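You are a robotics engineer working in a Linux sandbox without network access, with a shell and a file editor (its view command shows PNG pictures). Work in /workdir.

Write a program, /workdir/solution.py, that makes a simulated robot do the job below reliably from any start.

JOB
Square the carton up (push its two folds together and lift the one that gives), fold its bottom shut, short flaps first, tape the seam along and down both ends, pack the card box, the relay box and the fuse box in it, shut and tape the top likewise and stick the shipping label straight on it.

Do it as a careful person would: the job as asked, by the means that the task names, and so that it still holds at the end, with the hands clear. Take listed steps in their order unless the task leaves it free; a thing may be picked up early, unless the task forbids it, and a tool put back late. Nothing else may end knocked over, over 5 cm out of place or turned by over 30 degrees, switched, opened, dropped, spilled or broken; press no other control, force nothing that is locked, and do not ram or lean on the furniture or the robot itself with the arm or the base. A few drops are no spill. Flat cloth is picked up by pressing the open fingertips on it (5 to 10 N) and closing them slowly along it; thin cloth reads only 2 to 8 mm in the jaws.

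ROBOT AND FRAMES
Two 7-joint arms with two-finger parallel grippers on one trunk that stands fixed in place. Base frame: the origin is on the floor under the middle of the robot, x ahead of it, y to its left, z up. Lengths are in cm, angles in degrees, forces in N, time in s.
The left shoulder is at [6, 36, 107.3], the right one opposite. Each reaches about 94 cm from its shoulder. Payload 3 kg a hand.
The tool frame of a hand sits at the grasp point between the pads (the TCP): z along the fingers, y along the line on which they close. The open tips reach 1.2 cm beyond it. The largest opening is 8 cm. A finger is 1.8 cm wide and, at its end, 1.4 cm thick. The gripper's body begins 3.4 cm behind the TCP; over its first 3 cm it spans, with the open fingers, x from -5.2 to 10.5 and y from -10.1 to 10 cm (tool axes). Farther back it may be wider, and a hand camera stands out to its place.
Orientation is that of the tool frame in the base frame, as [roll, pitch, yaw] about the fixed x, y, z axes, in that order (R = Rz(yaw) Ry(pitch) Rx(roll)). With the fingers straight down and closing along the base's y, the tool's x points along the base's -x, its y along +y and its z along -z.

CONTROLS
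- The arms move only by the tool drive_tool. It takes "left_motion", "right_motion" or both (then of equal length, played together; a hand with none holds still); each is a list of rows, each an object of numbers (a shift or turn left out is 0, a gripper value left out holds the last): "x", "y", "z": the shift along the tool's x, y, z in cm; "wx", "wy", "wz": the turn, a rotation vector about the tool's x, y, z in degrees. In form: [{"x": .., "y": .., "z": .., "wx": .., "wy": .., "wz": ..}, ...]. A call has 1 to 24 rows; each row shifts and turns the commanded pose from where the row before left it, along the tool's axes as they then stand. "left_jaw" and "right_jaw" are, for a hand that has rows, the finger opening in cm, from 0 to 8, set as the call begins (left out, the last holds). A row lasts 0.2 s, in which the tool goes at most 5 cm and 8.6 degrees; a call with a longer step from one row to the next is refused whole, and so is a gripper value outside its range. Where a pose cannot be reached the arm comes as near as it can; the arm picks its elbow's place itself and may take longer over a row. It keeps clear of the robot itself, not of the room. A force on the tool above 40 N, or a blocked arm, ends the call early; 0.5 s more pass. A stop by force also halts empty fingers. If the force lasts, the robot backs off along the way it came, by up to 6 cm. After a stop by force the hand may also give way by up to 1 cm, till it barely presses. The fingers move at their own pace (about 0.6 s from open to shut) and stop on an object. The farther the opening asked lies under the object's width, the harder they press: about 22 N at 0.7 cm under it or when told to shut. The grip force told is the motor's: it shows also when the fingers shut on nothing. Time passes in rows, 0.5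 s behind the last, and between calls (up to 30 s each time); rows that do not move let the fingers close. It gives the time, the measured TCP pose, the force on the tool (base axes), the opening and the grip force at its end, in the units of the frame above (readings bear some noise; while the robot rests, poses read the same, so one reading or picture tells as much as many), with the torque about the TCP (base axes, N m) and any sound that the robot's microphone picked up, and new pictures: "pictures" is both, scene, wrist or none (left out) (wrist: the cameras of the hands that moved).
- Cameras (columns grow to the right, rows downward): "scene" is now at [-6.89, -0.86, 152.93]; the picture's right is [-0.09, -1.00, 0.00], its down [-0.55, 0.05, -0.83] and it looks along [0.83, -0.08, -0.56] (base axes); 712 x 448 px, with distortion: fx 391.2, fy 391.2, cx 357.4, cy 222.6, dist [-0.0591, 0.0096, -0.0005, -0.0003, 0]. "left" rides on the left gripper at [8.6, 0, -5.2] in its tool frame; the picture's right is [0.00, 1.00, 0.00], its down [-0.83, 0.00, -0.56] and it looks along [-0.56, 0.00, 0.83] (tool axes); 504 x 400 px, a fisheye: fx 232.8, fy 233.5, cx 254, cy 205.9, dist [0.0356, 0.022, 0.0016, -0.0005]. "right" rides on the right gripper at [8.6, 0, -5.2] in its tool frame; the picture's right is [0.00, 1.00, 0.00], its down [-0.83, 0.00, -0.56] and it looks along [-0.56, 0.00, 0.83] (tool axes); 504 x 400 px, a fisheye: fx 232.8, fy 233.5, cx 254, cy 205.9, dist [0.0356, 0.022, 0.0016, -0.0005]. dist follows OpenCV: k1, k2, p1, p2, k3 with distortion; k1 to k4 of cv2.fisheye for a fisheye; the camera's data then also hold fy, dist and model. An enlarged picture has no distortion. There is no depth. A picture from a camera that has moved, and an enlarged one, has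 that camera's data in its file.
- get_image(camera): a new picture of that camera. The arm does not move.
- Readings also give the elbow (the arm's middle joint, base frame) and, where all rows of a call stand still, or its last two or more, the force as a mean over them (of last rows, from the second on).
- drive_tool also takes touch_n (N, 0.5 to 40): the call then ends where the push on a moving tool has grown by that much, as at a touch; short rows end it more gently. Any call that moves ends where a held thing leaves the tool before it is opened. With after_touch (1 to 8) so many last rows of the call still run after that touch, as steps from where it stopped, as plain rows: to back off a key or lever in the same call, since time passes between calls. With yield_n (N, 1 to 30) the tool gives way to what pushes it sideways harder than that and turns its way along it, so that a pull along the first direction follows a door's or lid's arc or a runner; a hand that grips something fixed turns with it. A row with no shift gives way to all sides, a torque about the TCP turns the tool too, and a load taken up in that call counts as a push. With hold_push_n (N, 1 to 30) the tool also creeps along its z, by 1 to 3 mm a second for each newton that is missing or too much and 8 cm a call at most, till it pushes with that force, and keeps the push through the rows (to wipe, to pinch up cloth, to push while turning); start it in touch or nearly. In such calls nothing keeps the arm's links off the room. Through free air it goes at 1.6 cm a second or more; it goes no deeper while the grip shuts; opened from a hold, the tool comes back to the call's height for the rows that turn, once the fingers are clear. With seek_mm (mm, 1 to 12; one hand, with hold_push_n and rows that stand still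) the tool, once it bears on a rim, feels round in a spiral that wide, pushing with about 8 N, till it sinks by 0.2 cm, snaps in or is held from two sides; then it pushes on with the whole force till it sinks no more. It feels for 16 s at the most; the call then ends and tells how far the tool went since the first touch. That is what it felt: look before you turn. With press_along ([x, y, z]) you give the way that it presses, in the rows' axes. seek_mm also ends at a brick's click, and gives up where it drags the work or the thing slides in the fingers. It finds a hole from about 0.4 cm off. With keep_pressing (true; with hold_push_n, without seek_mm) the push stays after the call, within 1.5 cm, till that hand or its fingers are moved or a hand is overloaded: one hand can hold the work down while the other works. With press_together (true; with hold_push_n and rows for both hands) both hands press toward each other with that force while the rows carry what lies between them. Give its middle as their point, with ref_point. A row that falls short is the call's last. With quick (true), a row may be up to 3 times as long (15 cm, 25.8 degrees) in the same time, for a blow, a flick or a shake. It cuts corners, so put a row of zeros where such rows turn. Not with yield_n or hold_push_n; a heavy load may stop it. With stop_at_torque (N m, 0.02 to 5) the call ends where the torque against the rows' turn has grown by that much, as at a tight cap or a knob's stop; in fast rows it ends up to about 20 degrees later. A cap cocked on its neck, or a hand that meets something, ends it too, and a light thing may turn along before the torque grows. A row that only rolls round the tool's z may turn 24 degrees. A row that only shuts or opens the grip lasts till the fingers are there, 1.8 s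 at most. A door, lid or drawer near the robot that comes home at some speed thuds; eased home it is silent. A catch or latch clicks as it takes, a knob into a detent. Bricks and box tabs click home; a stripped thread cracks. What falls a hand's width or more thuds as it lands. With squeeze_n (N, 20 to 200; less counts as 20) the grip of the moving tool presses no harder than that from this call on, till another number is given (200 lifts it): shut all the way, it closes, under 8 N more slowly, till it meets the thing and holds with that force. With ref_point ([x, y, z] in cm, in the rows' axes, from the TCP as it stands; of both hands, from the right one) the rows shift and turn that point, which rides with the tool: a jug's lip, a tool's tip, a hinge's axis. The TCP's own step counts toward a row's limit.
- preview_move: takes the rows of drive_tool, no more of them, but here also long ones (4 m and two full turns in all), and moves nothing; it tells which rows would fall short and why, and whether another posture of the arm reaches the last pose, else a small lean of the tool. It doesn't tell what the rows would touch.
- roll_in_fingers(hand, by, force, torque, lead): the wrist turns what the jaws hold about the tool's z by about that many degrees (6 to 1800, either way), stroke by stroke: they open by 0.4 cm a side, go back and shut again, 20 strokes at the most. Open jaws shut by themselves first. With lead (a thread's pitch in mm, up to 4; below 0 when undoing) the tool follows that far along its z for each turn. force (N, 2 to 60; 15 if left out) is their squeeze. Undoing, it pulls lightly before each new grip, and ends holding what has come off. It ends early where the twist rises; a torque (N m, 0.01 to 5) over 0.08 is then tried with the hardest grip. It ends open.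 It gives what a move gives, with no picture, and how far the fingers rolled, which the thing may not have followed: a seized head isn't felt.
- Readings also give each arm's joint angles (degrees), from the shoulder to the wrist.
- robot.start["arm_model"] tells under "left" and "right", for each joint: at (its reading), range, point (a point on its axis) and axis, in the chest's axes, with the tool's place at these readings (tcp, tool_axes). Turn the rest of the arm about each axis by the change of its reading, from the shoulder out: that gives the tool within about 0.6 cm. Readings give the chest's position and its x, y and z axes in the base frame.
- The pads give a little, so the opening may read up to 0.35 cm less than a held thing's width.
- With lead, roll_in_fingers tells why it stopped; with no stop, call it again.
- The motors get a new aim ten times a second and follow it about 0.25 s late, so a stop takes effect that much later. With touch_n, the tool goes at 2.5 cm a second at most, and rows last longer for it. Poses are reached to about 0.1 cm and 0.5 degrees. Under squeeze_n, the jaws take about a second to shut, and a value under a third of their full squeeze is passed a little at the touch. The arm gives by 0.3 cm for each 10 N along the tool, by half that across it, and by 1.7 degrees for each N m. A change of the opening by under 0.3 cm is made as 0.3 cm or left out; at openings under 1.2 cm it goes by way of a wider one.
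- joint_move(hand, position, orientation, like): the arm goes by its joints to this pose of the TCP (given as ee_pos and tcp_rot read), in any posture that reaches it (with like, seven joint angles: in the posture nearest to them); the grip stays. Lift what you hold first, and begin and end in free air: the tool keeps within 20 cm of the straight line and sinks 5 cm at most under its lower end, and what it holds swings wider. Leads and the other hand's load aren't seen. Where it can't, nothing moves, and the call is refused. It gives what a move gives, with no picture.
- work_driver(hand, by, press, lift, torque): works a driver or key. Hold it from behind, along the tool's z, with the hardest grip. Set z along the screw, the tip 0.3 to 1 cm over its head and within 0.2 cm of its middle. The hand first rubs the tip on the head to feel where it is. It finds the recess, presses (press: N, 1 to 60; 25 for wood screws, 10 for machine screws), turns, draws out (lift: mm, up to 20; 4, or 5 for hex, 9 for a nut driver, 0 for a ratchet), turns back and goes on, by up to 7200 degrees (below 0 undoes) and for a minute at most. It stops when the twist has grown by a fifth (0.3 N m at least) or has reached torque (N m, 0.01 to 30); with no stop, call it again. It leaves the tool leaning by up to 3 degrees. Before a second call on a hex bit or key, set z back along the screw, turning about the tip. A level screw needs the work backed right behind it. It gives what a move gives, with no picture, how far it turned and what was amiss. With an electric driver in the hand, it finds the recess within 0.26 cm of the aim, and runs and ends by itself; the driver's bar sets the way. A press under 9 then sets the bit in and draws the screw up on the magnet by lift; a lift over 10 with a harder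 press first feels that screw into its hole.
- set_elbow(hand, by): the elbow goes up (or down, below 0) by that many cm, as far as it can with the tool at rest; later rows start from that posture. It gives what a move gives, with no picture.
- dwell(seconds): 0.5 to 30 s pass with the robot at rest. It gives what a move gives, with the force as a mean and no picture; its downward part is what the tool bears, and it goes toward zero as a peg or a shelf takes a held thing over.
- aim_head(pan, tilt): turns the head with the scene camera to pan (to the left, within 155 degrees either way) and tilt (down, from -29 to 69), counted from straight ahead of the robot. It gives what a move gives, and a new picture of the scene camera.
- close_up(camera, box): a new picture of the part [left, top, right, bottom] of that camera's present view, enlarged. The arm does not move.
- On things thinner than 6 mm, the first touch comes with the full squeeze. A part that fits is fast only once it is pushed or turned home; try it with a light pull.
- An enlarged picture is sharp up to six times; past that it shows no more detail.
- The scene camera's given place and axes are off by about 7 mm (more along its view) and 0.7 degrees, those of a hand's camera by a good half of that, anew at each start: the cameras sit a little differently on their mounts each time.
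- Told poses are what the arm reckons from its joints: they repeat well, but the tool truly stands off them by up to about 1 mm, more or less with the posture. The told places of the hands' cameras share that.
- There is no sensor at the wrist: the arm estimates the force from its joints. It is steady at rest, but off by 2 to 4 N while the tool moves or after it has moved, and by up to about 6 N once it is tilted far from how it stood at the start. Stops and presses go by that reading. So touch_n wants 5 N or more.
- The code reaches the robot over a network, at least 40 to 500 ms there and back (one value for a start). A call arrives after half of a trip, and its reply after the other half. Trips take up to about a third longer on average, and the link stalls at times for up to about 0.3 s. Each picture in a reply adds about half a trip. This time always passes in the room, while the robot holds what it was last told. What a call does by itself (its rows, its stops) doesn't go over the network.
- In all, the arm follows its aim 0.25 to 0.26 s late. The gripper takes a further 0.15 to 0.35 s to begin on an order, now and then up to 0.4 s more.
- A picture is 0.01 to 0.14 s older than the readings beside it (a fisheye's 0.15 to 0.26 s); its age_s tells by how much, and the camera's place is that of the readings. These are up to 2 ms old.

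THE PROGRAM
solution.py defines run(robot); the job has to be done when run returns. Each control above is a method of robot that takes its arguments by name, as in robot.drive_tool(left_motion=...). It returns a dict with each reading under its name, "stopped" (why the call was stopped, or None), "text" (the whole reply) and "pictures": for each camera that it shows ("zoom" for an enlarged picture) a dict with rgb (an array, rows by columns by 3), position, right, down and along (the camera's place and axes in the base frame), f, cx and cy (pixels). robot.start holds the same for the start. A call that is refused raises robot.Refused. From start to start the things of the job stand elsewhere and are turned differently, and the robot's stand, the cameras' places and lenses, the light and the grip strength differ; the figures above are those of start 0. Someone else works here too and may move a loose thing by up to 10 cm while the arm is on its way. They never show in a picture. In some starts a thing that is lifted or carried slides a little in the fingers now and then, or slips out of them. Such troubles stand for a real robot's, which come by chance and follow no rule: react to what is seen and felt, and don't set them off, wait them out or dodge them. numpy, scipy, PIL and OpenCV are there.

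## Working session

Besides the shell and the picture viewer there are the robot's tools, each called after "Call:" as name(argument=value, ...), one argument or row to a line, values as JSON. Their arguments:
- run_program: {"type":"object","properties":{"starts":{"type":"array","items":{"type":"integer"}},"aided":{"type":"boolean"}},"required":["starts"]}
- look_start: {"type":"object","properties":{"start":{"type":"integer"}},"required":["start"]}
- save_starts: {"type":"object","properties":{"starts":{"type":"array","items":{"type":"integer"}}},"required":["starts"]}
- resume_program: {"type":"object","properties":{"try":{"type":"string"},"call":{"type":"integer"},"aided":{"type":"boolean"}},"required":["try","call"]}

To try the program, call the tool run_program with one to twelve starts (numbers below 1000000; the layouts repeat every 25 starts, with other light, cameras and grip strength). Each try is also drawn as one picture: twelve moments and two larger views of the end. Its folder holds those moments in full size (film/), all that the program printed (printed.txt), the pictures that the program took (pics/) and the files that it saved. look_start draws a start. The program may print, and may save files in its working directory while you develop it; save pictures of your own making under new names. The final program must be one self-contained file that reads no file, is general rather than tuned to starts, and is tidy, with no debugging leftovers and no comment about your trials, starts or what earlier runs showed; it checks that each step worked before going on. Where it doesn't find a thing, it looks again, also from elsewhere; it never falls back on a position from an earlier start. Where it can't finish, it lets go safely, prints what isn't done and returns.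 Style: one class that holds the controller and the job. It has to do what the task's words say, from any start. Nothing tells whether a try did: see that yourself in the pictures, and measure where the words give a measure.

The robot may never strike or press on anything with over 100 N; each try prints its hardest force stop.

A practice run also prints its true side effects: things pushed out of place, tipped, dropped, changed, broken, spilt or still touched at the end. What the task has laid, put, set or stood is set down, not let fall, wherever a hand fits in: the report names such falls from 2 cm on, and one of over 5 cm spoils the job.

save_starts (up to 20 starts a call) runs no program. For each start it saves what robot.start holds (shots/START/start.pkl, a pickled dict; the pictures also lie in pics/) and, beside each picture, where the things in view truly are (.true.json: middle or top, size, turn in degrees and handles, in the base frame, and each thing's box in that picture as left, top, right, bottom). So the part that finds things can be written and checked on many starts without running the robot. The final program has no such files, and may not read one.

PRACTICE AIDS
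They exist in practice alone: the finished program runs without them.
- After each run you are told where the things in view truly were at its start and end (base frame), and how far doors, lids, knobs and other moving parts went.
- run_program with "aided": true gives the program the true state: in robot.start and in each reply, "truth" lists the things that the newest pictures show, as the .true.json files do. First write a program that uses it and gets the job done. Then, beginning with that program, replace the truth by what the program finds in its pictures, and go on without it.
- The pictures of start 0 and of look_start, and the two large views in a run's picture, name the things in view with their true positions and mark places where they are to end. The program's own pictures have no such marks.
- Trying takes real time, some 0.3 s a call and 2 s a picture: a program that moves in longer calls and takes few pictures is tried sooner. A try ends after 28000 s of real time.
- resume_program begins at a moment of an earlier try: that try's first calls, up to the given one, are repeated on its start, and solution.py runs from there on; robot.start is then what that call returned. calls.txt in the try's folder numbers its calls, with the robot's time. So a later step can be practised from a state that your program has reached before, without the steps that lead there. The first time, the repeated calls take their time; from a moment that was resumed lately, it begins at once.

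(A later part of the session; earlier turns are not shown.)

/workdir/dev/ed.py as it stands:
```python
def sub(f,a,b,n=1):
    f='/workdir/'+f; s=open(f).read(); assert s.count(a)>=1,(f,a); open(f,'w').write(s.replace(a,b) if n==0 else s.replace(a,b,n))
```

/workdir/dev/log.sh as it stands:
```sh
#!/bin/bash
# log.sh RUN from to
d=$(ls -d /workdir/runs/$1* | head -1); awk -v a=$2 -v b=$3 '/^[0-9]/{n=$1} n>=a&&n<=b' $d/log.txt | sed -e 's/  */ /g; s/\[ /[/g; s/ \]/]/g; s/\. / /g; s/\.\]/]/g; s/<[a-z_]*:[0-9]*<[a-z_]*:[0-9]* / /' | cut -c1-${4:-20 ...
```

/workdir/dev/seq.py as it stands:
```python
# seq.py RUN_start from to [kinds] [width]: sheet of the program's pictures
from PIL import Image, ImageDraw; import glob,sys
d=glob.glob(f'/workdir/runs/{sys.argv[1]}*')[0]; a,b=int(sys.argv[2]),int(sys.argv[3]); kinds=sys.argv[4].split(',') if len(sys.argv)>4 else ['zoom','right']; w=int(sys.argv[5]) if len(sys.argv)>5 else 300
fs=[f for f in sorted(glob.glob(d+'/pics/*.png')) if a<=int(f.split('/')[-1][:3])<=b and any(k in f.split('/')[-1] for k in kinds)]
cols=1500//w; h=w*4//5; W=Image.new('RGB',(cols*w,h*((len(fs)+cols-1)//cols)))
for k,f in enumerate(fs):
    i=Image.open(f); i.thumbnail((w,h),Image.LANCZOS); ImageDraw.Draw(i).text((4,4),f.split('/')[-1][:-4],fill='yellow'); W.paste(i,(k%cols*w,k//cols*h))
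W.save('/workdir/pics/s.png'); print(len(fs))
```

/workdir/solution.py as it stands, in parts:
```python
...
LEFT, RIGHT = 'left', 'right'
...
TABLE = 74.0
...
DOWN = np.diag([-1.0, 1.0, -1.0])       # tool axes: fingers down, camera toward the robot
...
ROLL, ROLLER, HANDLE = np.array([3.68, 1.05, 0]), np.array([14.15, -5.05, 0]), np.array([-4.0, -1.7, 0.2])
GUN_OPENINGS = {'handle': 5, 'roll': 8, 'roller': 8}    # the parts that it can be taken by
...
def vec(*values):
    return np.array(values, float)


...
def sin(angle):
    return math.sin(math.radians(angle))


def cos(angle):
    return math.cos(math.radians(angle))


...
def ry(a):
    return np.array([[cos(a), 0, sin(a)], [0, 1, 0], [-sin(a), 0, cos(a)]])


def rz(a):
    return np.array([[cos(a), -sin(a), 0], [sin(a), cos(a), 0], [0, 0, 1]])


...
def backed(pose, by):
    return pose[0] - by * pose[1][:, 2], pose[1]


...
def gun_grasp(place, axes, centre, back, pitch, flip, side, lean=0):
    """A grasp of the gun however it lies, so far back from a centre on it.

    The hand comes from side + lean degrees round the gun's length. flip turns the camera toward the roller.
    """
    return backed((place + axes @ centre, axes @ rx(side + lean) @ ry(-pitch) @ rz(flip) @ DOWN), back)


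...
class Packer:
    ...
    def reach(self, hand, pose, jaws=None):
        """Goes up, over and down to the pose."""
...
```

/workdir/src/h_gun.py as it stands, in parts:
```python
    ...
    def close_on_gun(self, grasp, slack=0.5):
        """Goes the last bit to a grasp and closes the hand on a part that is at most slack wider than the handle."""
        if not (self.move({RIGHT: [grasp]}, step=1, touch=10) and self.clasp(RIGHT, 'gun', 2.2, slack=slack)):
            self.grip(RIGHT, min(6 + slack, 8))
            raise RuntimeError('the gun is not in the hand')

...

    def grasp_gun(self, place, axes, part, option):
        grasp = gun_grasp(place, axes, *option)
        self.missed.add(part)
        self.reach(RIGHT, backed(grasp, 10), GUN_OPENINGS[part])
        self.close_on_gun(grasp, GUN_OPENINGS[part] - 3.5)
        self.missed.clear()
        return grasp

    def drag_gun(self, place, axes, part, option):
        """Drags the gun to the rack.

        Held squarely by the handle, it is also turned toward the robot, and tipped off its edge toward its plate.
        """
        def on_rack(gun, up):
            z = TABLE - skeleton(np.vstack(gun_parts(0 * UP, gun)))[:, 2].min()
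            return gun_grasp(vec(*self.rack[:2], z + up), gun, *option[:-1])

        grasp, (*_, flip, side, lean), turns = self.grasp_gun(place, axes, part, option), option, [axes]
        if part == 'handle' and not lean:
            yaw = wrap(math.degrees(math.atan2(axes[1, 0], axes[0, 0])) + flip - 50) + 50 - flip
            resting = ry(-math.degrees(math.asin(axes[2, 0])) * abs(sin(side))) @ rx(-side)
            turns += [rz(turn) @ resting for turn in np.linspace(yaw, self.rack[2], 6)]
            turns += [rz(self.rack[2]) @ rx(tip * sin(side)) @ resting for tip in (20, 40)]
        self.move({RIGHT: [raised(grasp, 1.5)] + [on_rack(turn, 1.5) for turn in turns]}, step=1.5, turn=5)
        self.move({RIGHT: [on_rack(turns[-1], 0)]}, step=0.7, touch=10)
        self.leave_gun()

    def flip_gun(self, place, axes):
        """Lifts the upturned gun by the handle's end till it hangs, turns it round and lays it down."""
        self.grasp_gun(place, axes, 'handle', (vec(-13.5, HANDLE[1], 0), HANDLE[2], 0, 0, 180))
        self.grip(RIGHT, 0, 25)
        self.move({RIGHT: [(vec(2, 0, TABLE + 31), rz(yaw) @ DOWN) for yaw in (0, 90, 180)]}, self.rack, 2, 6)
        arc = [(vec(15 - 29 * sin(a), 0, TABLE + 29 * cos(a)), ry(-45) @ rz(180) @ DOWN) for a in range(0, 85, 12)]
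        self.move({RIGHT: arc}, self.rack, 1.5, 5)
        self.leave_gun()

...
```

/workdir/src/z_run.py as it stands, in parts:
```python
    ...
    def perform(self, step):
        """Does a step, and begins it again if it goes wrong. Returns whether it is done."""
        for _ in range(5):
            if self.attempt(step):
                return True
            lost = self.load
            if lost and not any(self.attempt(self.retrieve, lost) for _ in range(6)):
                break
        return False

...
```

```bash
cd /workdir && dev/log.sh 114_start4 983 1010 260; echo; dev/log.sh 114_start21 528 550 260; grep -h "flip_gun:1340" runs/114_*/log.txt | sed -e 's/  */ /g' | cut -d' ' -f4- | cut -c1-140
```

```text
983 d _drop_call:1884 r [55.6 -54.6 85.9] F[-1 1 -1] M[-0.02, -0.15, -0.18] w4.90 q[-19 16 -1 134 0 26 -6]
984 d _drop_call:1884 r [56.2 -54.8 75.9] F[-0 -0 -1] M[0.03, -0.08, 0.05] w4.90 q[-20 32 -1 130 1 15 -6]
985 d _drop_call:1884 r [56.2 -54.8 75.9] F[-1 -1 -0] M[-0.02, -0.18, -0.03] w2.21 q[-20 32 -1 130 1 14 -6]
986 d _drop_call:1884 r [56.2 -54.8 75.9] F[-1 -1 -0] M[-0.03, -0.18, -0.04] w2.21 q[-20 32 -1 130 1 14 -6]
987 d _drop_call:1884 r [70.8 -60.5 105] F[-2 0 -5] M[-0.1, 0.11, -0.11] w2.21 q[-23 27 4 84 -2 69 -44]
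988 d _drop_call:1884 r [70.9 -60.5 104.9] F[-2 -1 -7] M[-0.15, -0.49, -0.07] w2.21 q[-40 29 25 84 -12 70 -173]
989 d _drop_call:1884 r [70.9 -60.6 104.9] F[-1 -1 -5] M[-0.16, -0.48, -0.13] w2.21 q[-41 29 25 84 -13 70 -178]
990 d _drop_call:1884 r [66.8 -59.5 98] F[-4 1 4] M[-0.32, -0.6, 0.02] w2.21 q[-35 19 9 130 -26 -14 -166]
991 d _drop_call:1884 r [58.9 -57.4 88.2] F[-4 -0 0] M[-0.3, -0.54, 0.04] w2.21 q[-44 26 21 144 -1 -33 -193]
 > right hand out of reach, approached as far as the arm can: row 11 (row 11: joint 6 at its end (1 is at the shoulder); short by 0.8 cm and 0.0 degrees)
993 d _drop_call:1884 r [59 -57.4 99.8] F[-2 -0 -4] M[-0.13, 0.25, -0.08] w2.21 q[-64 6 36 145 -26 -15 -167]
994 d _drop_call:1884 r [56.3 -55.1 100.2] F[-2 -4 2] M[-1.7, -0.41, -0.06] w3.39 q[63 58 -96 125 62 72 -46]
995 d _drop_call:1884 r [56.6 -54.6 99.7] F[-2 0 6] M[-0.7, 0.03, -0.31] w3.28 q[63 59 -96 125 63 71 -45]
 > stopped in row 2 (right hand): the force on the tool passed its limit at 56 N (the readings are from after the stop); the commanded pose is now the measured one
997 j _drop_call:1884 r [56.7 -55.1 99.2] F[-2 0 3] M[-0.54, 0.18, -0.19] w3.22 q[63 57 -94 125 61 68 -41]
999 d _drop_call:1884 r [56.7 -55.1 100] F[-4 -2 -2] M[-0.37, -0.17, -0.26] w3.02 q[63 56 -95 125 60 68 -42]
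1000 j _drop_call:1884 r [56.9 -53.3 99.6] F[-2 -1 3] M[-0.69, -0.2, -0.15] w2.97 q[67 53 -94 127 56 62 -42]
1002 j _drop_call:1884 r [56.7 -53.7 99.8] F[-2 1 3] M[-0.56, -0.13, -0.24] w2.91 q[68 50 -94 128 54 60 -40]
1004 j _drop_call:1884 r [55.9 -54.9 100.3] F[-3 -0 -0] M[-0.47, 0.06, -0.04] w2.63 q[67 52 -95 128 54 61 -30]
1006 j _drop_call:1884 r [63 -50.1 99.2] F[-1 0 -0] M[0.0, -0.11, -0.29] w2.44 q[10 10 -24 120 3 45 -7]
 > stopped (right hand): the held thing left the tool; the commanded pose is now the measured one
1008 d _drop_call:1884 l [42 52 114.9] F[1 0 -0] M[0.03, -0.02, 0.11] w8.01 q[-24 -30 0 137 0 73 -24] | r [62.6 -49.6 104] F[-1 0 -2] M[-0.01, -0.28, -0.2] w0.00 q[11 6 -24 118 0 51 -5]
 > heard: thud
1009 j _drop_call:1884 l [42 52 110] F[3 -0 -0] M[0.05, 0.32, 0.1] w8.01 q[-24 -28 0 143 0 66 -24]
1010 j _drop_call:1884 r [41.9 -60.1 110] F[-2 -0 -3] M[0.1, -0.21, -0.2] w0.00 q[-34 -21 0 137 0 64 -34]

528 d _drop_call:1884 r [55.7 -54.6 85.9] F[0 0 -1] M[-0.01, -0.08, -0.05] w4.88 q[-19 16 -1 134 1 26 -6]
529 d _drop_call:1884 r [56.3 -54.8 75.9] F[0 -2 -0] M[0.21, -0.02, 0.02] w4.88 q[-20 32 -1 130 2 15 -7]
530 d _drop_call:1884 r [56.3 -54.8 75.9] F[0 -3 -0] M[0.15, 0.07, -0.16] w2.18 q[-19 32 -1 130 2 15 -6]
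531 d _drop_call:1884 r [56.3 -54.8 75.9] F[0 -2 -0] M[0.14, 0.06, -0.03] w2.18 q[-19 32 -1 130 1 15 -6]
532 d _drop_call:1884 r [70.9 -60.5 105] F[1 0 -4] M[-0.19, 0.21, 0.03] w2.18 q[-25 27 5 84 -3 69 -43]
533 d _drop_call:1884 r [70.9 -60.6 104.9] F[0 -2 -5] M[-0.05, -0.27, -0.09] w2.18 q[-40 29 25 84 -13 70 -179]
534 d _drop_call:1884 r [66.8 -59.5 97.9] F[-1 1 5] M[-0.34, -0.11, 0.0] w2.18 q[-34 19 8 130 -25 -14 -166]
535 d _drop_call:1884 r [59 -57.4 88.2] F[-2 0 1] M[-0.36, -0.1, -0.18] w2.18 q[-38 26 14 144 -5 -34 -188]
 > right hand out of reach, approached as far as the arm can: row 11 (row 11: joint 6 at its end (1 is at the shoulder); short by 0.8 cm and 0.0 degrees)
537 d _drop_call:1884 r [59.1 -57.6 107.8] F[1 1 -3] M[-0.2, 0.41, -0.18] w2.18 q[-127 23 98 137 -69 8 -136]
538 j _drop_call:1884 r [56.3 -54.8 107.9] F[1 -2 -5] M[0.36, 0.19, 0.0] w2.18 q[-23 -4 2 123 1 57 -6]
539 d _drop_call:1884 r [56.4 -54.8 81] F[1 -1 -3] M[0.28, -0.05, 0.0] w2.29 q[-22 24 1 132 -1 20 -5]
540 d _drop_call:1884 r [56.3 -54.8 76.6] F[-4 1 -0] M[-0.01, -0.11, -0.05] w2.18 q[-21 31 0 130 -2 16 -5]
 > stopped in row 6 (right hand): the force on the tool changed by as much as was asked; the commanded pose now lies on the row's line, as far along as the tool got
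541 d _drop_call:1884 r [56.4 -54.8 76.7] F[-1 0 -1] M[-0.02, -0.13, 0.03] w3.70 q[-22 31 1 130 -1 16 -5]
542 d _drop_call:1884 l [42 52 115] F[-1 -0 -1] M[0.16, 0.05, 0.07] w7.99 q[-24 -30 0 137 0 73 -24] | r [56.1 -54.7 81.6] F[0 -2 -1] M[0.07, -0.03, -0.07] w3.70 q[-22 23 1 132 -1 21 -5]
543 j _drop_call:1884 l [42 52.1 110] F[0 -1 -0] M[0.12, 0.22, 0.2] w7.99 q[-25 -28 1 143 0 66 -24]
544 d _drop_call:1884 r [55.8 -54.8 108] F[1 -1 1] M[-0.05, 0.05, 0.04] w3.70 q[-21 -5 1 124 0 57 -6]
545 j _drop_call:1884 r [42.1 -60 109.9] F[1 -1 1] M[0.05, 0.03, -0.01] w3.70 q[-34 -21 0 137 0 64 -34]
548 j _drop_call:1884 r [60.1 -51.9 107.9] F[1 0 -0] M[-0.23, -0.08, -0.06] w3.70 q[-20 2 3 114 0 64 -16]
r [ 67.8 -59.8 98.5] F[-3. 5. 6.] M[-0.32, -0.04, -0.13] w2.20 q[ -36 19 10 128 -27 -13 -164]
r [ 55.6 -56.4 77.1] F[2. 2. 4.] M[-0.18, -0.48, 0.19] w2.20 q[ -96 64 58 130 -156 31 -84]
r [ 67.8 -59.8 98.6] F[0. 2. 5.] M[-0.15, 0.05, 0.01] w2.20 q[ -36 19 10 128 -27 -13 -164]
r [ 55.6 -56.4 77.2] F[ 6. -0. 4.] M[0.16, 0.09, -0.05] w2.20 q[ -95 63 58 130 -156 30 -82]
r [ 67.7 -59.8 98.5] F[1. 2. 5.] M[-0.27, 0.24, 0.05] w2.20 q[ -38 19 15 129 -12 -13 -178]
r [ 55.5 -56.5 77.1] F[3. 1. 2.] M[-0.04, 0.28, -0.02] w2.20 q[ -91 58 55 130 -159 28 -74]
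r [ 72.8 -59.8 98.3] F[-1. 0. 4.] M[-0.35, -0.08, 0.05] w2.20 q[ -33 26 8 116 -35 -8 -156]
r [ 60.6 -56.4 77. ] F[ 4. -1. -1.] M[-0.29, -0.04, -0.04] w2.20 q[ -90 68 58 123 -151 31 -88]
r [ 67. -59.5 97.8] F[-0. 1. 4.] M[-0.17, -0.28, -0.29] w2.18 q[ -35 19 8 129 -28 -14 -163]
r [ 59.2 -57.4 88.2] F[ 1. -1. -0.] M[-0.01, -0.18, -0.18] w2.18 q[ -38 26 14 144 -5 -34 -188]
r [ 68. -59.7 98.4] F[-1. 1. 5.] M[-0.12, -0.34, -0.14] w2.18 q[ -34 20 8 127 -30 -13 -162]
r [ 55.7 -56.4 77.2] F[ 4. -2. 5.] M[0.07, -0.27, -0.3] w2.18 q[ -97 66 59 131 -155 32 -86]
r [ 68. -59.8 98.6] F[-0. 1. 5.] M[-0.16, -0.31, -0.29] w2.18 q[ -36 19 11 128 -24 -12 -167]
r [ 55.8 -56.4 77.2] F[ 3. -0. 5.] M[0.1, -0.31, -0.33] w2.18 q[ -96 64 58 130 -157 31 -82]
r [ 67.8 -59.8 98.2] F[-0. 0. -0.] M[-0.18, -0.42, -0.17] w2.19 q[ -36 20 10 128 -26 -13 -165]
r [ 55.4 -56.5 77.1] F[ 2. -3. 3.] M[-0.05, -0.06, 0.07] w2.19 q[ -96 65 58 131 -155 30 -85]
r [ 67.8 -59.7 98.2] F[ 2. -0. -1.] M[-0.09, -0.23, -0.11] w2.19 q[ -37 20 11 128 -26 -12 -166]
r [ 55.5 -56.4 77.2] F[ 1. -0. 2.] M[0.1, -0.24, -0.14] w2.19 q[ -96 64 58 131 -156 31 -84]
r [ 67.8 -59.8 98.3] F[1. 0. 1.] M[-0.12, -0.19, -0.07] w2.19 q[ -35 19 10 128 -23 -13 -168]
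r [ 55.5 -56.5 77.1] F[ 4. -2. 1.] M[-0.27, -0.08, -0.18] w2.19 q[ -94 62 57 130 -158 29 -80]
r [ 67.7 -59.8 98.2] F[ 1. -1. -0.] M[-0.2, -0.18, -0.04] w2.19 q[ -37 20 12 128 -23 -13 -168]
r [ 55.5 -56.4 77.1] F[ 4. -3. 1.] M[-0.28, -0.09, -0.06] w2.19 q[ -96 64 58 131 -156 30 -84]
r [ 67.9 -59.7 98.5] F[-4. -1. 5.] M[-0.16, -0.41, 0.12] w2.18 q[ -35 19 9 127 -27 -12 -164]
r [ 55.7 -56.4 77.1] F[ 3. -1. 3.] M[0.06, -0.06, 0.04] w2.18 q[ -97 65 58 130 -155 31 -86]
r [ 66.8 -59.5 97.9] F[-1. 1. 5.] M[-0.34, -0.11, 0.0] w2.18 q[ -34 19 8 130 -25 -14 -166]
r [ 59. -57.4 88.2] F[-2. 0. 1.] M[-0.36, -0.1, -0.18] w2.18 q[ -38 26 14 144 -5 -34 -188]
r [ 68. -59.8 98.6] F[-3. 2. 6.] M[-0.17, -0.18, 0.15] w2.18 q[ -36 20 10 128 -25 -13 -166]
r [ 55.6 -56.5 77.1] F[3. 0. 2.] M[-0.34, -0.12, -0.11] w2.18 q[ -97 66 58 131 -156 31 -85]
r [ 67.7 -59.8 98.7] F[-4. 0. 8.] M[-0.32, -0.38, 0.07] w2.21 q[ -35 19 9 128 -27 -13 -164]
r [ 55.5 -56.5 77.1] F[ 0. -1. -0.] M[-0.29, -0.5, 0.02] w2.21 q[ -97 65 58 131 -157 31 -84]
r [ 67.8 -59.7 98.7] F[-6. 1. 7.] M[-0.22, -0.34, 0.18] w2.21 q[ -34 19 8 128 -28 -13 -164]
r [ 55.6 -56.4 77.1] F[ 1. -2. 1.] M[0.02, -0.43, -0.16] w2.21 q[ -95 63 58 131 -157 31 -81]
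r [ 67.8 -59.8 98.6] F[-5. -0. 6.] M[-0.18, -0.66, 0.16] w2.21 q[ -36 19 10 128 -27 -12 -164]
r [ 55.6 -56.3 77. ] F[-0. -2. 2.] M[0.13, -0.21, 0.23] w2.21 q[ -96 64 58 131 -157 31 -83]
r [ 66.8 -59.5 98. ] F[-4. 1. 4.] M[-0.32, -0.6, 0.02] w2.21 q[ -35 19 9 130 -26 -14 -166]
r [ 58.9 -57.4 88.2] F[-4. -0. 0.] M[-0.3, -0.54, 0.04] w2.21 q[ -44 26 21 144 -1 -33 -193]
r [ 67.9 -59.8 98.6] F[-3. -2. 7.] M[-0.3, -0.21, 0.15] w2.21 q[ -36 19 10 128 -23 -13 -168]
r [ 55.6 -56.4 77.2] F[ 2. -2. 7.] M[-0.13, -0.2, -0.14] w2.21 q[ -96 65 58 131 -156 31 -84]
r [ 67.8 -59.8 98.6] F[-3. 1. 5.] M[-0.57, -0.4, -0.13] w2.21 q[ -34 19 7 127 -30 -13 -161]
r [ 55.5 -56.4 77.1] F[-1. -1. 4.] M[-0.14, -0.13, -0.02] w2.21 q[ -97 66 58 131 -156 31 -85]
r [ 67.8 -59.8 98.6] F[-3. -0. 7.] M[-0.31, -0.21, 0.11] w2.21 q[ -36 19 11 128 -24 -13 -167]
r [ 55.5 -56.4 77.2] F[ 2. -2. 6.] M[0.0, -0.16, 0.14] w2.21 q[ -96 64 58 131 -157 31 -83]
```

```bash
cd /workdir && dev/log.sh 114_start13 425 520 220 | grep -A1 "drag_gun\|clasp"| cut -c1-230 | head -60; cat dev/kin.py
```

```text
import sys; sys.path.insert(0,'/workdir/dev')
from lib import *
import pickle
AM=pickle.load(open('/workdir/shots/0/start.pkl','rb'))['arm_model']; CH=V(0,0,107.3)
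def rv(a,t):
    K=np.array([[0,-a[2],a[1]],[a[2],0,-a[0]],[-a[1],a[0],0]]); return np.eye(3)+math.sin(t)*K+(1-math.cos(t))*K@K
def fk(h,q):
    m=AM[h]; R=np.eye(3); t=np.zeros(3); pts=[];ax=[]
    for i in range(7):
        a=unit(m['axis'][i]); p=np.array(m['point'][i]); pts.append(R@p+t+CH); ax.append(R@a)
        Q=rv(a,math.radians(q[i]-m['at'][i])); t=t+R@(p-Q@p); R=R@Q
    return R@np.array(m['tcp'])+t+CH, R@np.array(m['tool_axes']).T, np.array(pts), np.array(ax)
def ik(h,p,R,q0=None,it=150,null=.15):
    m=AM[h]; lo,hi=np.array(m['range']).T; q=np.array(m['at'] if q0 is None else q0,float); mid=(lo+hi)/2
    for k in range(it):
        pp,RR,pts,ax=fk(h,q); e=np.r_[p-pp,20*Rot.from_matrix(R@RR.T).as_rotvec()]
        J=np.vstack([np.cross(ax,pp-pts).T,20*ax.T]); Jp=J.T@np.linalg.inv(J@J.T+4*np.eye(6))
        s=(q-mid)/((hi-lo)/2); g=-s**7*(null if k<it-30 else 0)
        dq=np.degrees(Jp@e+(np.eye(7)-np.linalg.pinv(J)@J)@g); dq*=min(1,8/max(1e-9,abs(dq).max())); q=np.clip(q+dq,lo,hi)
        if abs(dq).max()<.01 and np.linalg.norm(e)<.02: break
    pp,RR,pts,ax=fk(h,q); return q,np.linalg.norm(p-pp),ang(R,RR),pts
def show(h,ways,q=None,n=6,tag=''):
    q=np.array(AM[h]['at'] if q is None else q,float)
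    for p,R in ways:
        p0,R0=fk(h,q)[:2]; r=Rot.from_matrix(R0.T@R).as_rotvec()
        for j in range(1,n+1): q,e,a,pts=ik(h,p0+(np.array(p)-p0)*j/n,R0@Rot.from_rotvec(r*j/n).as_matrix(),q,it=60 if j<n else 150)
        print(tag,h[0],np.round(p,0),'q',np.round(q).astype(int),'err %.1f %.0f'%(e,a),'elb',np.round(pts[3]).astype(int),'wr',np.round(pts[4]).astype(int))
    return q
```

```bash
cd /workdir && grep -n "spot #\|option\|#.*drag\|Trouble" runs/114_start13/dev.txt | sed -n '22,60p' | cut -c1-170; dev/log.sh 114_start13 425 470 220 | cut -c1-200
```

```text
128:  option handle None
129:  option roll None
130:  option roller None
140:  spot #419 [ 90.3 -26.6  76.4] [176.  -3. -98.] true [90.4, -26.7, 76.7] carton [ 68. -15.  -8.]
141:  option handle None
142:  option roll None
143:  option roller None
144:Trouble: the gun cannot be laid out again
153:  spot #434 [ 90.5 -26.8  76.8] [ 177.   -4. -101.] true [90.7, -26.8, 76.7] carton [ 68. -15.  -8.]
154:  option handle None
155:  option roll None
156:  option roller None
157:Trouble: the gun cannot be laid out again
166:  spot #449 [ 90.9 -26.8  76.6] [ 179.   -5. -105.] true [91.0, -26.9, 76.7] carton [ 68. -15.  -8.]
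167:  option handle None
168:  option roll None
169:  option roller (14.15, -10, 0, 180, 22)
170:  #454 _drop_call:1884<drag_gun:1330 stopped in row 11 (right hand): the held thing left the tool; the commanded pose is now the measured one
171:Trouble: stopped in row 11 (right hand): the held thing left the tool; the commanded pose is now the measured one
180:  spot #470 [ 90.9 -34.1  76.8] [ 178.   -2. -114.] true [91.0, -34.2, 76.7] carton [ 68. -15.  -8.]
181:  option handle None
182:  option roll None
183:  option roller (14.15, -10, 180, 180, 22)
184:  #475 _drop_call:1884<drag_gun:1330 stopped in row 11 (right hand): the held thing left the tool; the commanded pose is now the measured one
185:Trouble: stopped in row 11 (right hand): the held thing left the tool; the commanded pose is now the measured one
194:  spot #491 [ 91.  -41.2  76.7] [ 178.   -3. -121.] true [91.0, -41.3, 76.7] carton [ 68. -15.  -8.]
195:  option handle None
196:  option roll None
197:  option roller (14.15, -10, 180, 180, 22)
198:  #496 _drop_call:1884<drag_gun:1330 stopped in row 14 (right hand): the held thing left the tool; the commanded pose is now the measured one
199:Trouble: stopped in row 14 (right hand): the held thing left the tool; the commanded pose is now the measured one
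208:  spot #512 [ 87.7 -52.3  76.7] [-179.   -5. -149.] true [87.8, -52.5, 76.7] carton [ 68. -15.  -8.]
209:  option handle None
210:  option roll None
211:  option roller (14.15, 0, 180, 180, 0)
219:  spot #533 [ 72.9 -63.6  76.6] [ 177.   -4. -171.] true [72.7, -63.7, 76.7] carton [ 68. -15.  -8.]
220:  option handle (-8.0, -10, 180, 180, 0)
221:   slid #538 red tape gun [0.2 0.1 0.6] ['retrieve_gun1361', 'drag_gun1330', 'move654']
229:  spot #555 [ 68.9 -59.8  76.6] [180.  -3. -15.] true [68.8, -60.0, 76.7] carton [ 68. -15.  -8.]
426 j _drop_call:1884 r [60 -52 107.9] F[-1 0 1] M[0.01, -0.16, -0.04] w6.99 q[-25 2 8 114 0 63 -16]
429 j _drop_call:1884 r [72 -54 108] F[0 -0 0] M[0.12, 0.06, -0.11] w6.99 q[-18 24 4 84 -2 72 -104]
432 j _drop_call:1884 r [77 -48 107.9] F[-1 0 1] M[0.06, -0.04, -0.24] w6.99 q[-21 34 17 70 -9 77 -175]
436 d _drop_call:1884 l [42 52 115] F[1 1 1] M[-0.15, 0.1, -0.16] w6.99 q[-22 -30 -1 137 -1 73 -23] | r [77 -48 112.8] F[1 -2 -0] M[0.32, 0.08, -0.25] w6.99 q[-20 34 17 62 -9 85 -176]
437 j _drop_call:1884 l [42 52 110] F[2 -1 1] M[0.09, 0.3, 0.13] w6.99 q[-22 -28 -2 143 -1 66 -23]
438 j _drop_call:1884 r [42 -60 110] F[2 -1 0] M[0.19, 0.07, -0.12] w6.99 q[-36 -21 2 137 1 65 -34]
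441 j _drop_call:1884 r [60 -51.9 107.8] F[-1 1 1] M[-0.25, -0.17, -0.06] w6.99 q[-20 2 4 114 0 63 -16]
444 j _drop_call:1884 r [72 -54 107.9] F[-0 -1 0] M[0.11, -0.09, -0.15] w6.99 q[-18 24 4 84 -2 72 -104]
447 j _drop_call:1884 r [77 -48 108] F[1 0 0] M[-0.02, 0.03, -0.21] w6.99 q[-21 33 16 71 -9 77 -175]
450 j _drop_call:1884 r [88.3 -41.6 107.9] F[-1 1 -0] M[0.02, -0.19, -0.19] w6.99 q[9 44 -22 61 20 56 90]
451 d _drop_call:1884 r [88.2 -41.7 87.3] F[-1 0 1] M[0.13, -0.07, -0.18] w8.00 q[8 56 -17 70 24 35 85]
452 d _drop_call:1884 r [92 -41.7 78.1] F[1 -1 1] M[0.2, 0.11, -0.28] w8.00 q[2 82 -16 36 22 42 91]
453 d _drop_call:1884 r [92 -41.7 78.1] F[1 -3 2] M[0.32, 0.27, -0.26] w2.73 q[2 82 -16 36 22 43 91]
454 d _drop_call:1884 r [84.8 -52.4 79.6] F[1 2 0] M[-0.13, 0.16, -0.24] w0.00 q[-3 63 -14 66 26 39 77]
 > stopped in row 11 (right hand): the held thing left the tool; the commanded pose is now the measured one
456 d _drop_call:1884 l [42 52 115] F[-0 0 1] M[-0.09, -0.07, -0.09] w6.99 q[-22 -30 -2 136 -1 73 -23] | r [83.5 -52.6 84.4] F[-0 -0 -0] M[0.21, -0.03, -0.2] w0.00 q[-2 55 -15 74 26 40 76]
457 j _drop_call:1884 l [42 52 110] F[-0 1 1] M[0.2, -0.2, -0.14] w6.99 q[-23 -28 0 143 0 66 -24]
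458 d _drop_call:1884 r [83.5 -52.6 107.9] F[0 -1 1] M[0.2, -0.05, -0.23] w0.00 q[-1 40 -19 64 20 64 82]
459 j _drop_call:1884 r [42 -60 110] F[-0 1 1] M[-0.16, 0.05, -0.13] w0.00 q[-33 -21 -1 137 0 64 -34]
462 j _drop_call:1884 r [60 -52 107.8] F[0 -1 -0] M[0.15, 0.05, -0.23] w0.00 q[-25 2 8 114 0 63 -16]
465 j _drop_call:1884 r [72 -54 107.9] F[0 1 -0] M[-0.11, -0.05, -0.17] w0.00 q[-20 25 6 83 -2 72 -104]
468 j _drop_call:1884 r [77.1 -48 107.9] F[-2 -2 -1] M[0.21, -0.14, -0.14] w0.00 q[-22 34 18 71 -10 77 -175]
```

```bash
cd /workdir && python3 dev/seq.py 114_start13 380 567 zoom 375
```

```text
19
```

View /workdir/pics/s.png

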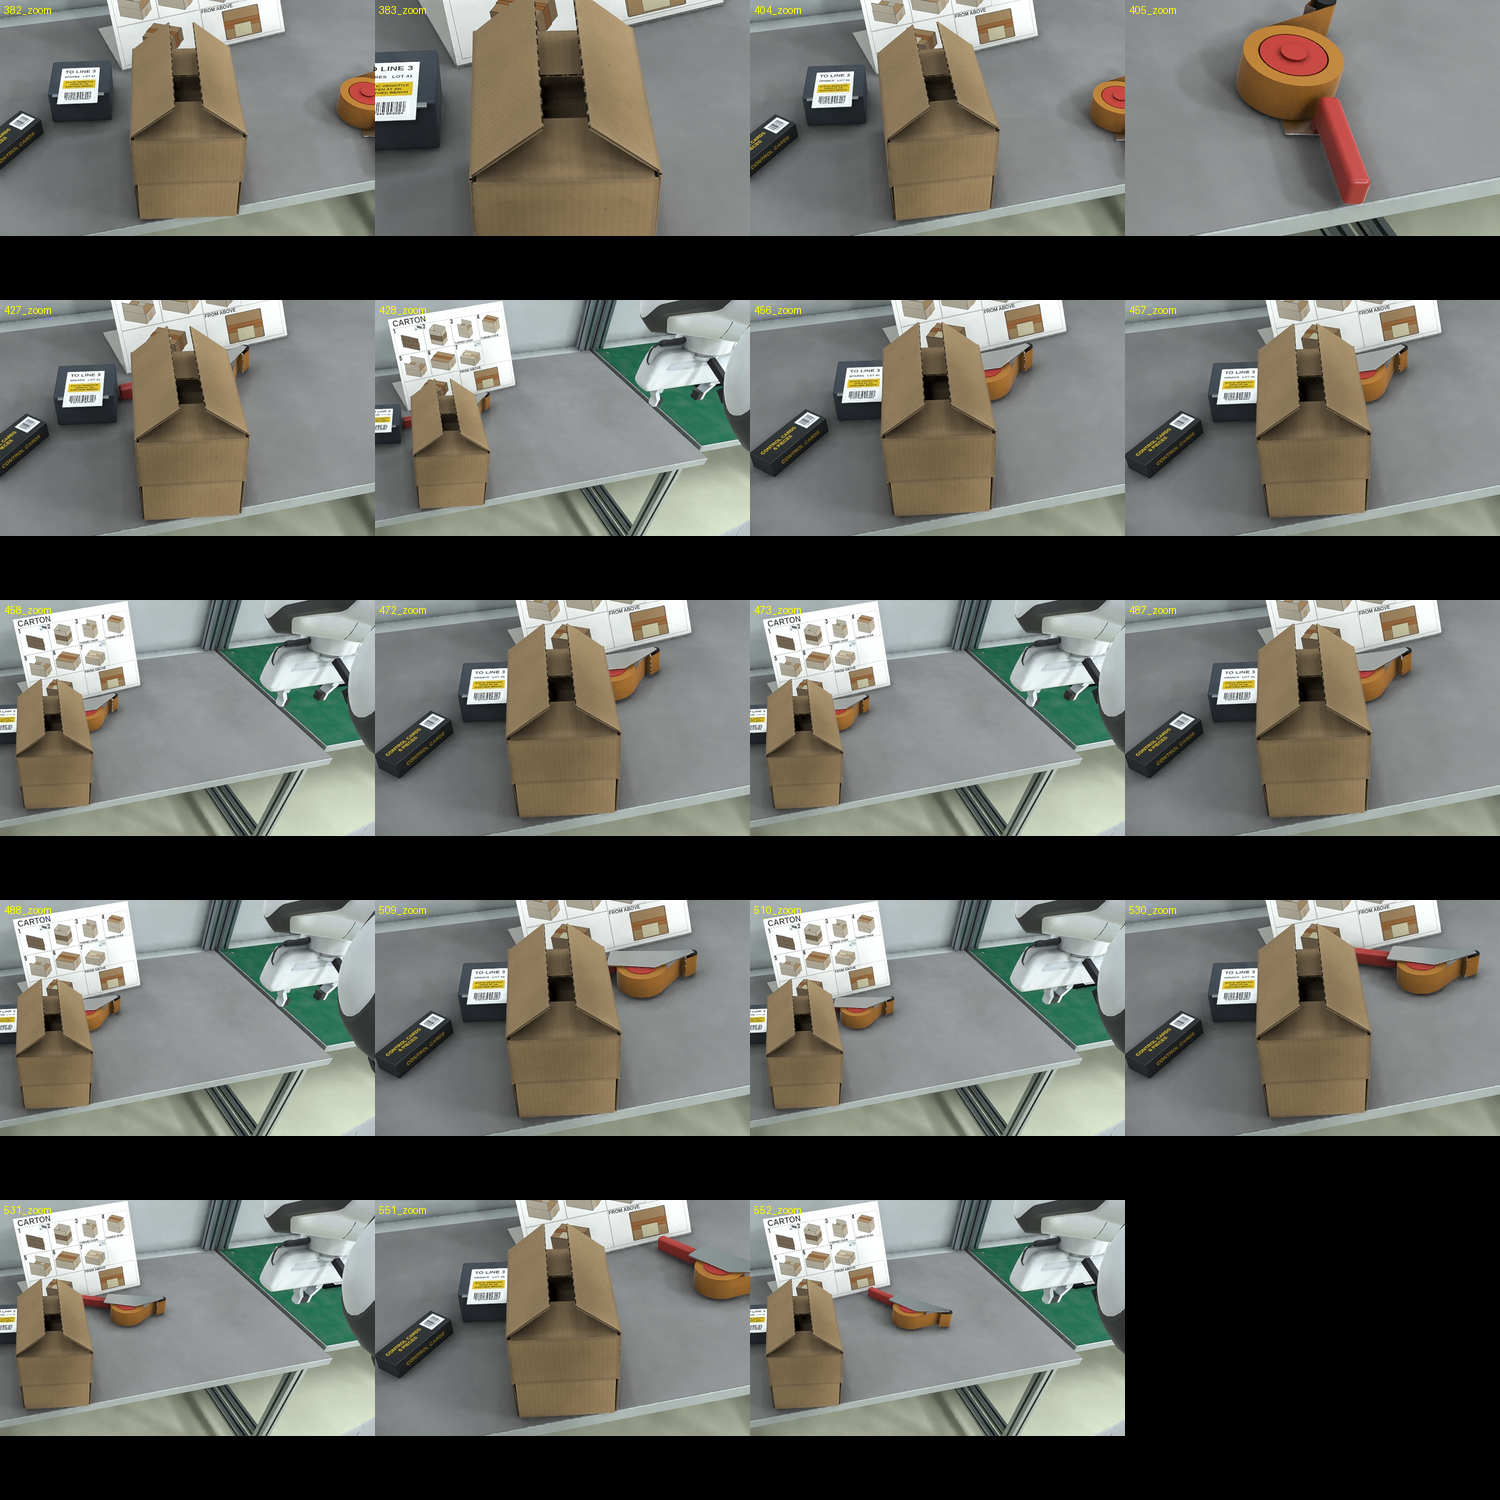

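```bash
cd /workdir && grep -n "not in the hand" -B3 runs/114_start16/dev.txt runs/114_start19/dev.txt | cut -c1-200; n=$(grep "spot #" runs/114_start16/dev.txt | sed -n 2p | sed 's/.*#\([0-9]*\).*/\1/'); dev/log.sh 114_start16 $n $((n+8)) 200; grep "DROP" runs/114_start16/dev.txt; grep -n "heard" runs/114_start16/log.txt | tail -3; tail -12 runs/114_start13/dev.txt | cut -c1-250
```

```text
runs/114_start16/dev.txt-77-  spot #255 [ 74.  -59.7  76.5] [178.  -4. -18.] true [74.0, -59.8, 76.7] carton [ 68. -20. -13.]
runs/114_start16/dev.txt-78-  option handle (-8.0, 0, 0, 180, 0)
runs/114_start16/dev.txt-79-  #258 _drop_call:1884<close_on_gun:1243 stopped in row 9 (right hand): the force on the tool changed by as much as was asked; the commanded pose now l
runs/114_start16/dev.txt:80:Trouble: the gun is not in the hand
--
runs/114_start19/dev.txt-118-  spot #342 [ 69.  -59.5  76.5] [178.  -5. -17.] true [68.9, -59.5, 76.7] carton [ 67. -20. -13.]
runs/114_start19/dev.txt-119-  option handle (-8.0, 0, 0, 180, 0)
runs/114_start19/dev.txt-120-  #345 _drop_call:1884<close_on_gun:1243 stopped in row 8 (right hand): the force on the tool passed its limit at 40 N (the readings are from after the
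runs/114_start19/dev.txt:121:Trouble: the gun is not in the hand
256 j _drop_call:1884 r [61.1 -53.4 108] F[3 1 -1] M[-0.27, 0.3, 0.02] w5.20 q[-11 3 -6 115 -3 59 2]
257 d _drop_call:1884 r [61.2 -53.4 85.8] F[1 1 0] M[-0.25, 0.15, -0.06] w4.90 q[-16 22 -1 124 -4 29 4]
258 d _drop_call:1884 r [61.5 -53.7 78.7] F[0 0 0] M[-0.06, -0.08, -0.03] w4.90 q[-16 32 -2 122 -4 22 4]
 > stopped in row 9 (right hand): the force on the tool changed by as much as was asked; the commanded pose now lies on the row's line, as far along as the tool got
259 d _drop_call:1884 r [61.5 -53.8 78.7] F[1 0 -1] M[-0.07, -0.01, 0.06] w7.49 q[-16 32 -1 122 -4 22 4]
261 d _drop_call:1884 l [42 52 115] F[2 1 -2] M[0.09, 0.22, -0.11] w7.97 q[-24 -30 0 136 0 73 -24] | r [61.2 -53.5 83.6] F[2 0 -2] M[-0.06, 0.12, -0.07] w7.49 q[-16 25 -1 124 -4 27 4]
262 j _drop_call:1884 l [42 52 110] F[2 2 0] M[-0.14, 0.25, -0.27] w7.97 q[-24 -28 0 143 0 66 -24]
263 d _drop_call:1884 r [61.3 -53.5 107.8] F[-1 0 1] M[-0.23, -0.09, 0.01] w7.49 q[-16 3 -1 114 -3 58 2]
DROP out row 16 of 23 call 211
DROP out row 9 of 20 call 337
143:      > heard: thud
222:      > heard: thud, thud
   fit fit_gun s+r+r+r [-0.  -0.3 -0.2 -1.8 -1.5 -0.2] 0.47 
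   fit fit_gun s+r+r+r [ 0.2 -0.1 -0.4 -4.9 -8.8  2.7] 0.78 
   fit fit_gun s+r+r+r [ 0.  -0.  -0.1 -3.4 -1.4  0.3] 0.83 
   fit fit_gun s+r+r+r [-0.1 -0.4 -0.8 10.3  9.  -0.4] 0.51 
   fit fit_gun s+r+r+r [0.  0.  0.1 1.3 2.8 1. ] 0.60 
  spot #555 [ 68.9 -59.8  76.6] [180.  -3. -15.] true [68.8, -60.0, 76.7] carton [ 68. -15.  -8.]
  option handle (-8.0, 0, 0, 180, 0)
  #561 _drop_call:1884<flip_gun:1338 stopped in row 9 (right hand): the held thing left the tool; the commanded pose is now the measured one
Trouble: stopped in row 9 (right hand): the held thing left the tool; the commanded pose is now the measured one
   at trouble bw=92 lb=89 fb=51 bb=51 rb=89 lw=88 rw=88 bt=1 ft=2 lt=0 rt=0
FAILED tape the bottom RuntimeError('given up') [('work', 1823)]
bw=92 lb=89 fb=51 bb=51 rb=89 lw=88 rw=88 bt=1 ft=2 lt=0 rt=0
```

```bash
cd /workdir && python3 - <<'E'
exec(open('/workdir/dev/ed.py').read())
sub('src/h_gun.py','''    def grasp_gun(self, place, axes, part, option):
        grasp = gun_grasp(place, axes, *option)
        self.missed.add(part)
        self.reach(RIGHT, backed(grasp, 10), GUN_OPENINGS[part])
        self.close_on_gun(grasp, GUN_OPENINGS[part] - 3.5)
        self.missed.clear()
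        return grasp
''','''    def grasp_gun(self, grasp, opening):
        self.reach(RIGHT, backed(grasp, 10), opening)
        self.close_on_gun(grasp, opening - 3.5)
''')
sub('src/h_gun.py','''        grasp, (*_, flip, side, lean), turns = self.grasp_gun(place, axes, part, option), option, [axes]
''','''        grasp, (*_, flip, side, lean), turns = gun_grasp(place, axes, *option), option, [axes]
        self.missed.add(part)
        self.grasp_gun(grasp, GUN_OPENINGS[part])
        self.missed.clear()
''')
sub('src/h_gun.py','''        self.grasp_gun(place, axes, 'handle', (vec(-13.5, HANDLE[1], 0), HANDLE[2], 0, 0, 180))
''','''        self.grasp_gun(gun_grasp(place, axes, vec(-13.3, HANDLE[1], 0), HANDLE[2], 0, 0, 180), 8)
''')
sub('src/h_gun.py','''        arc = [(vec(15 - 29 * sin(a), 0, TABLE + 29 * cos(a)), ry(-45) @ rz(180) @ DOWN) for a in range(0, 85, 12)]
''','''        arc = [(vec(15 - 29 * sin(a), 0, TABLE + 29 * cos(a)), ry(a / 2 - 45) @ rz(180) @ DOWN)
               for a in range(0, 85, 12)]
''')
sub('src/z_run.py',"lost) for _ in range(6)):","lost) for _ in range(10)):")
sub('dev/x_drops.py',"lost) for _ in range(6)):","lost) for _ in range(10)):")
E
awk 'length>120{print FILENAME":"FNR": "length": "$0}' src/*.py; python3 dev/build.py dev && cat dev/x_drops.py >> solution.py && echo "SEED = 2" >> solution.py
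```

```text
1862 lines
```

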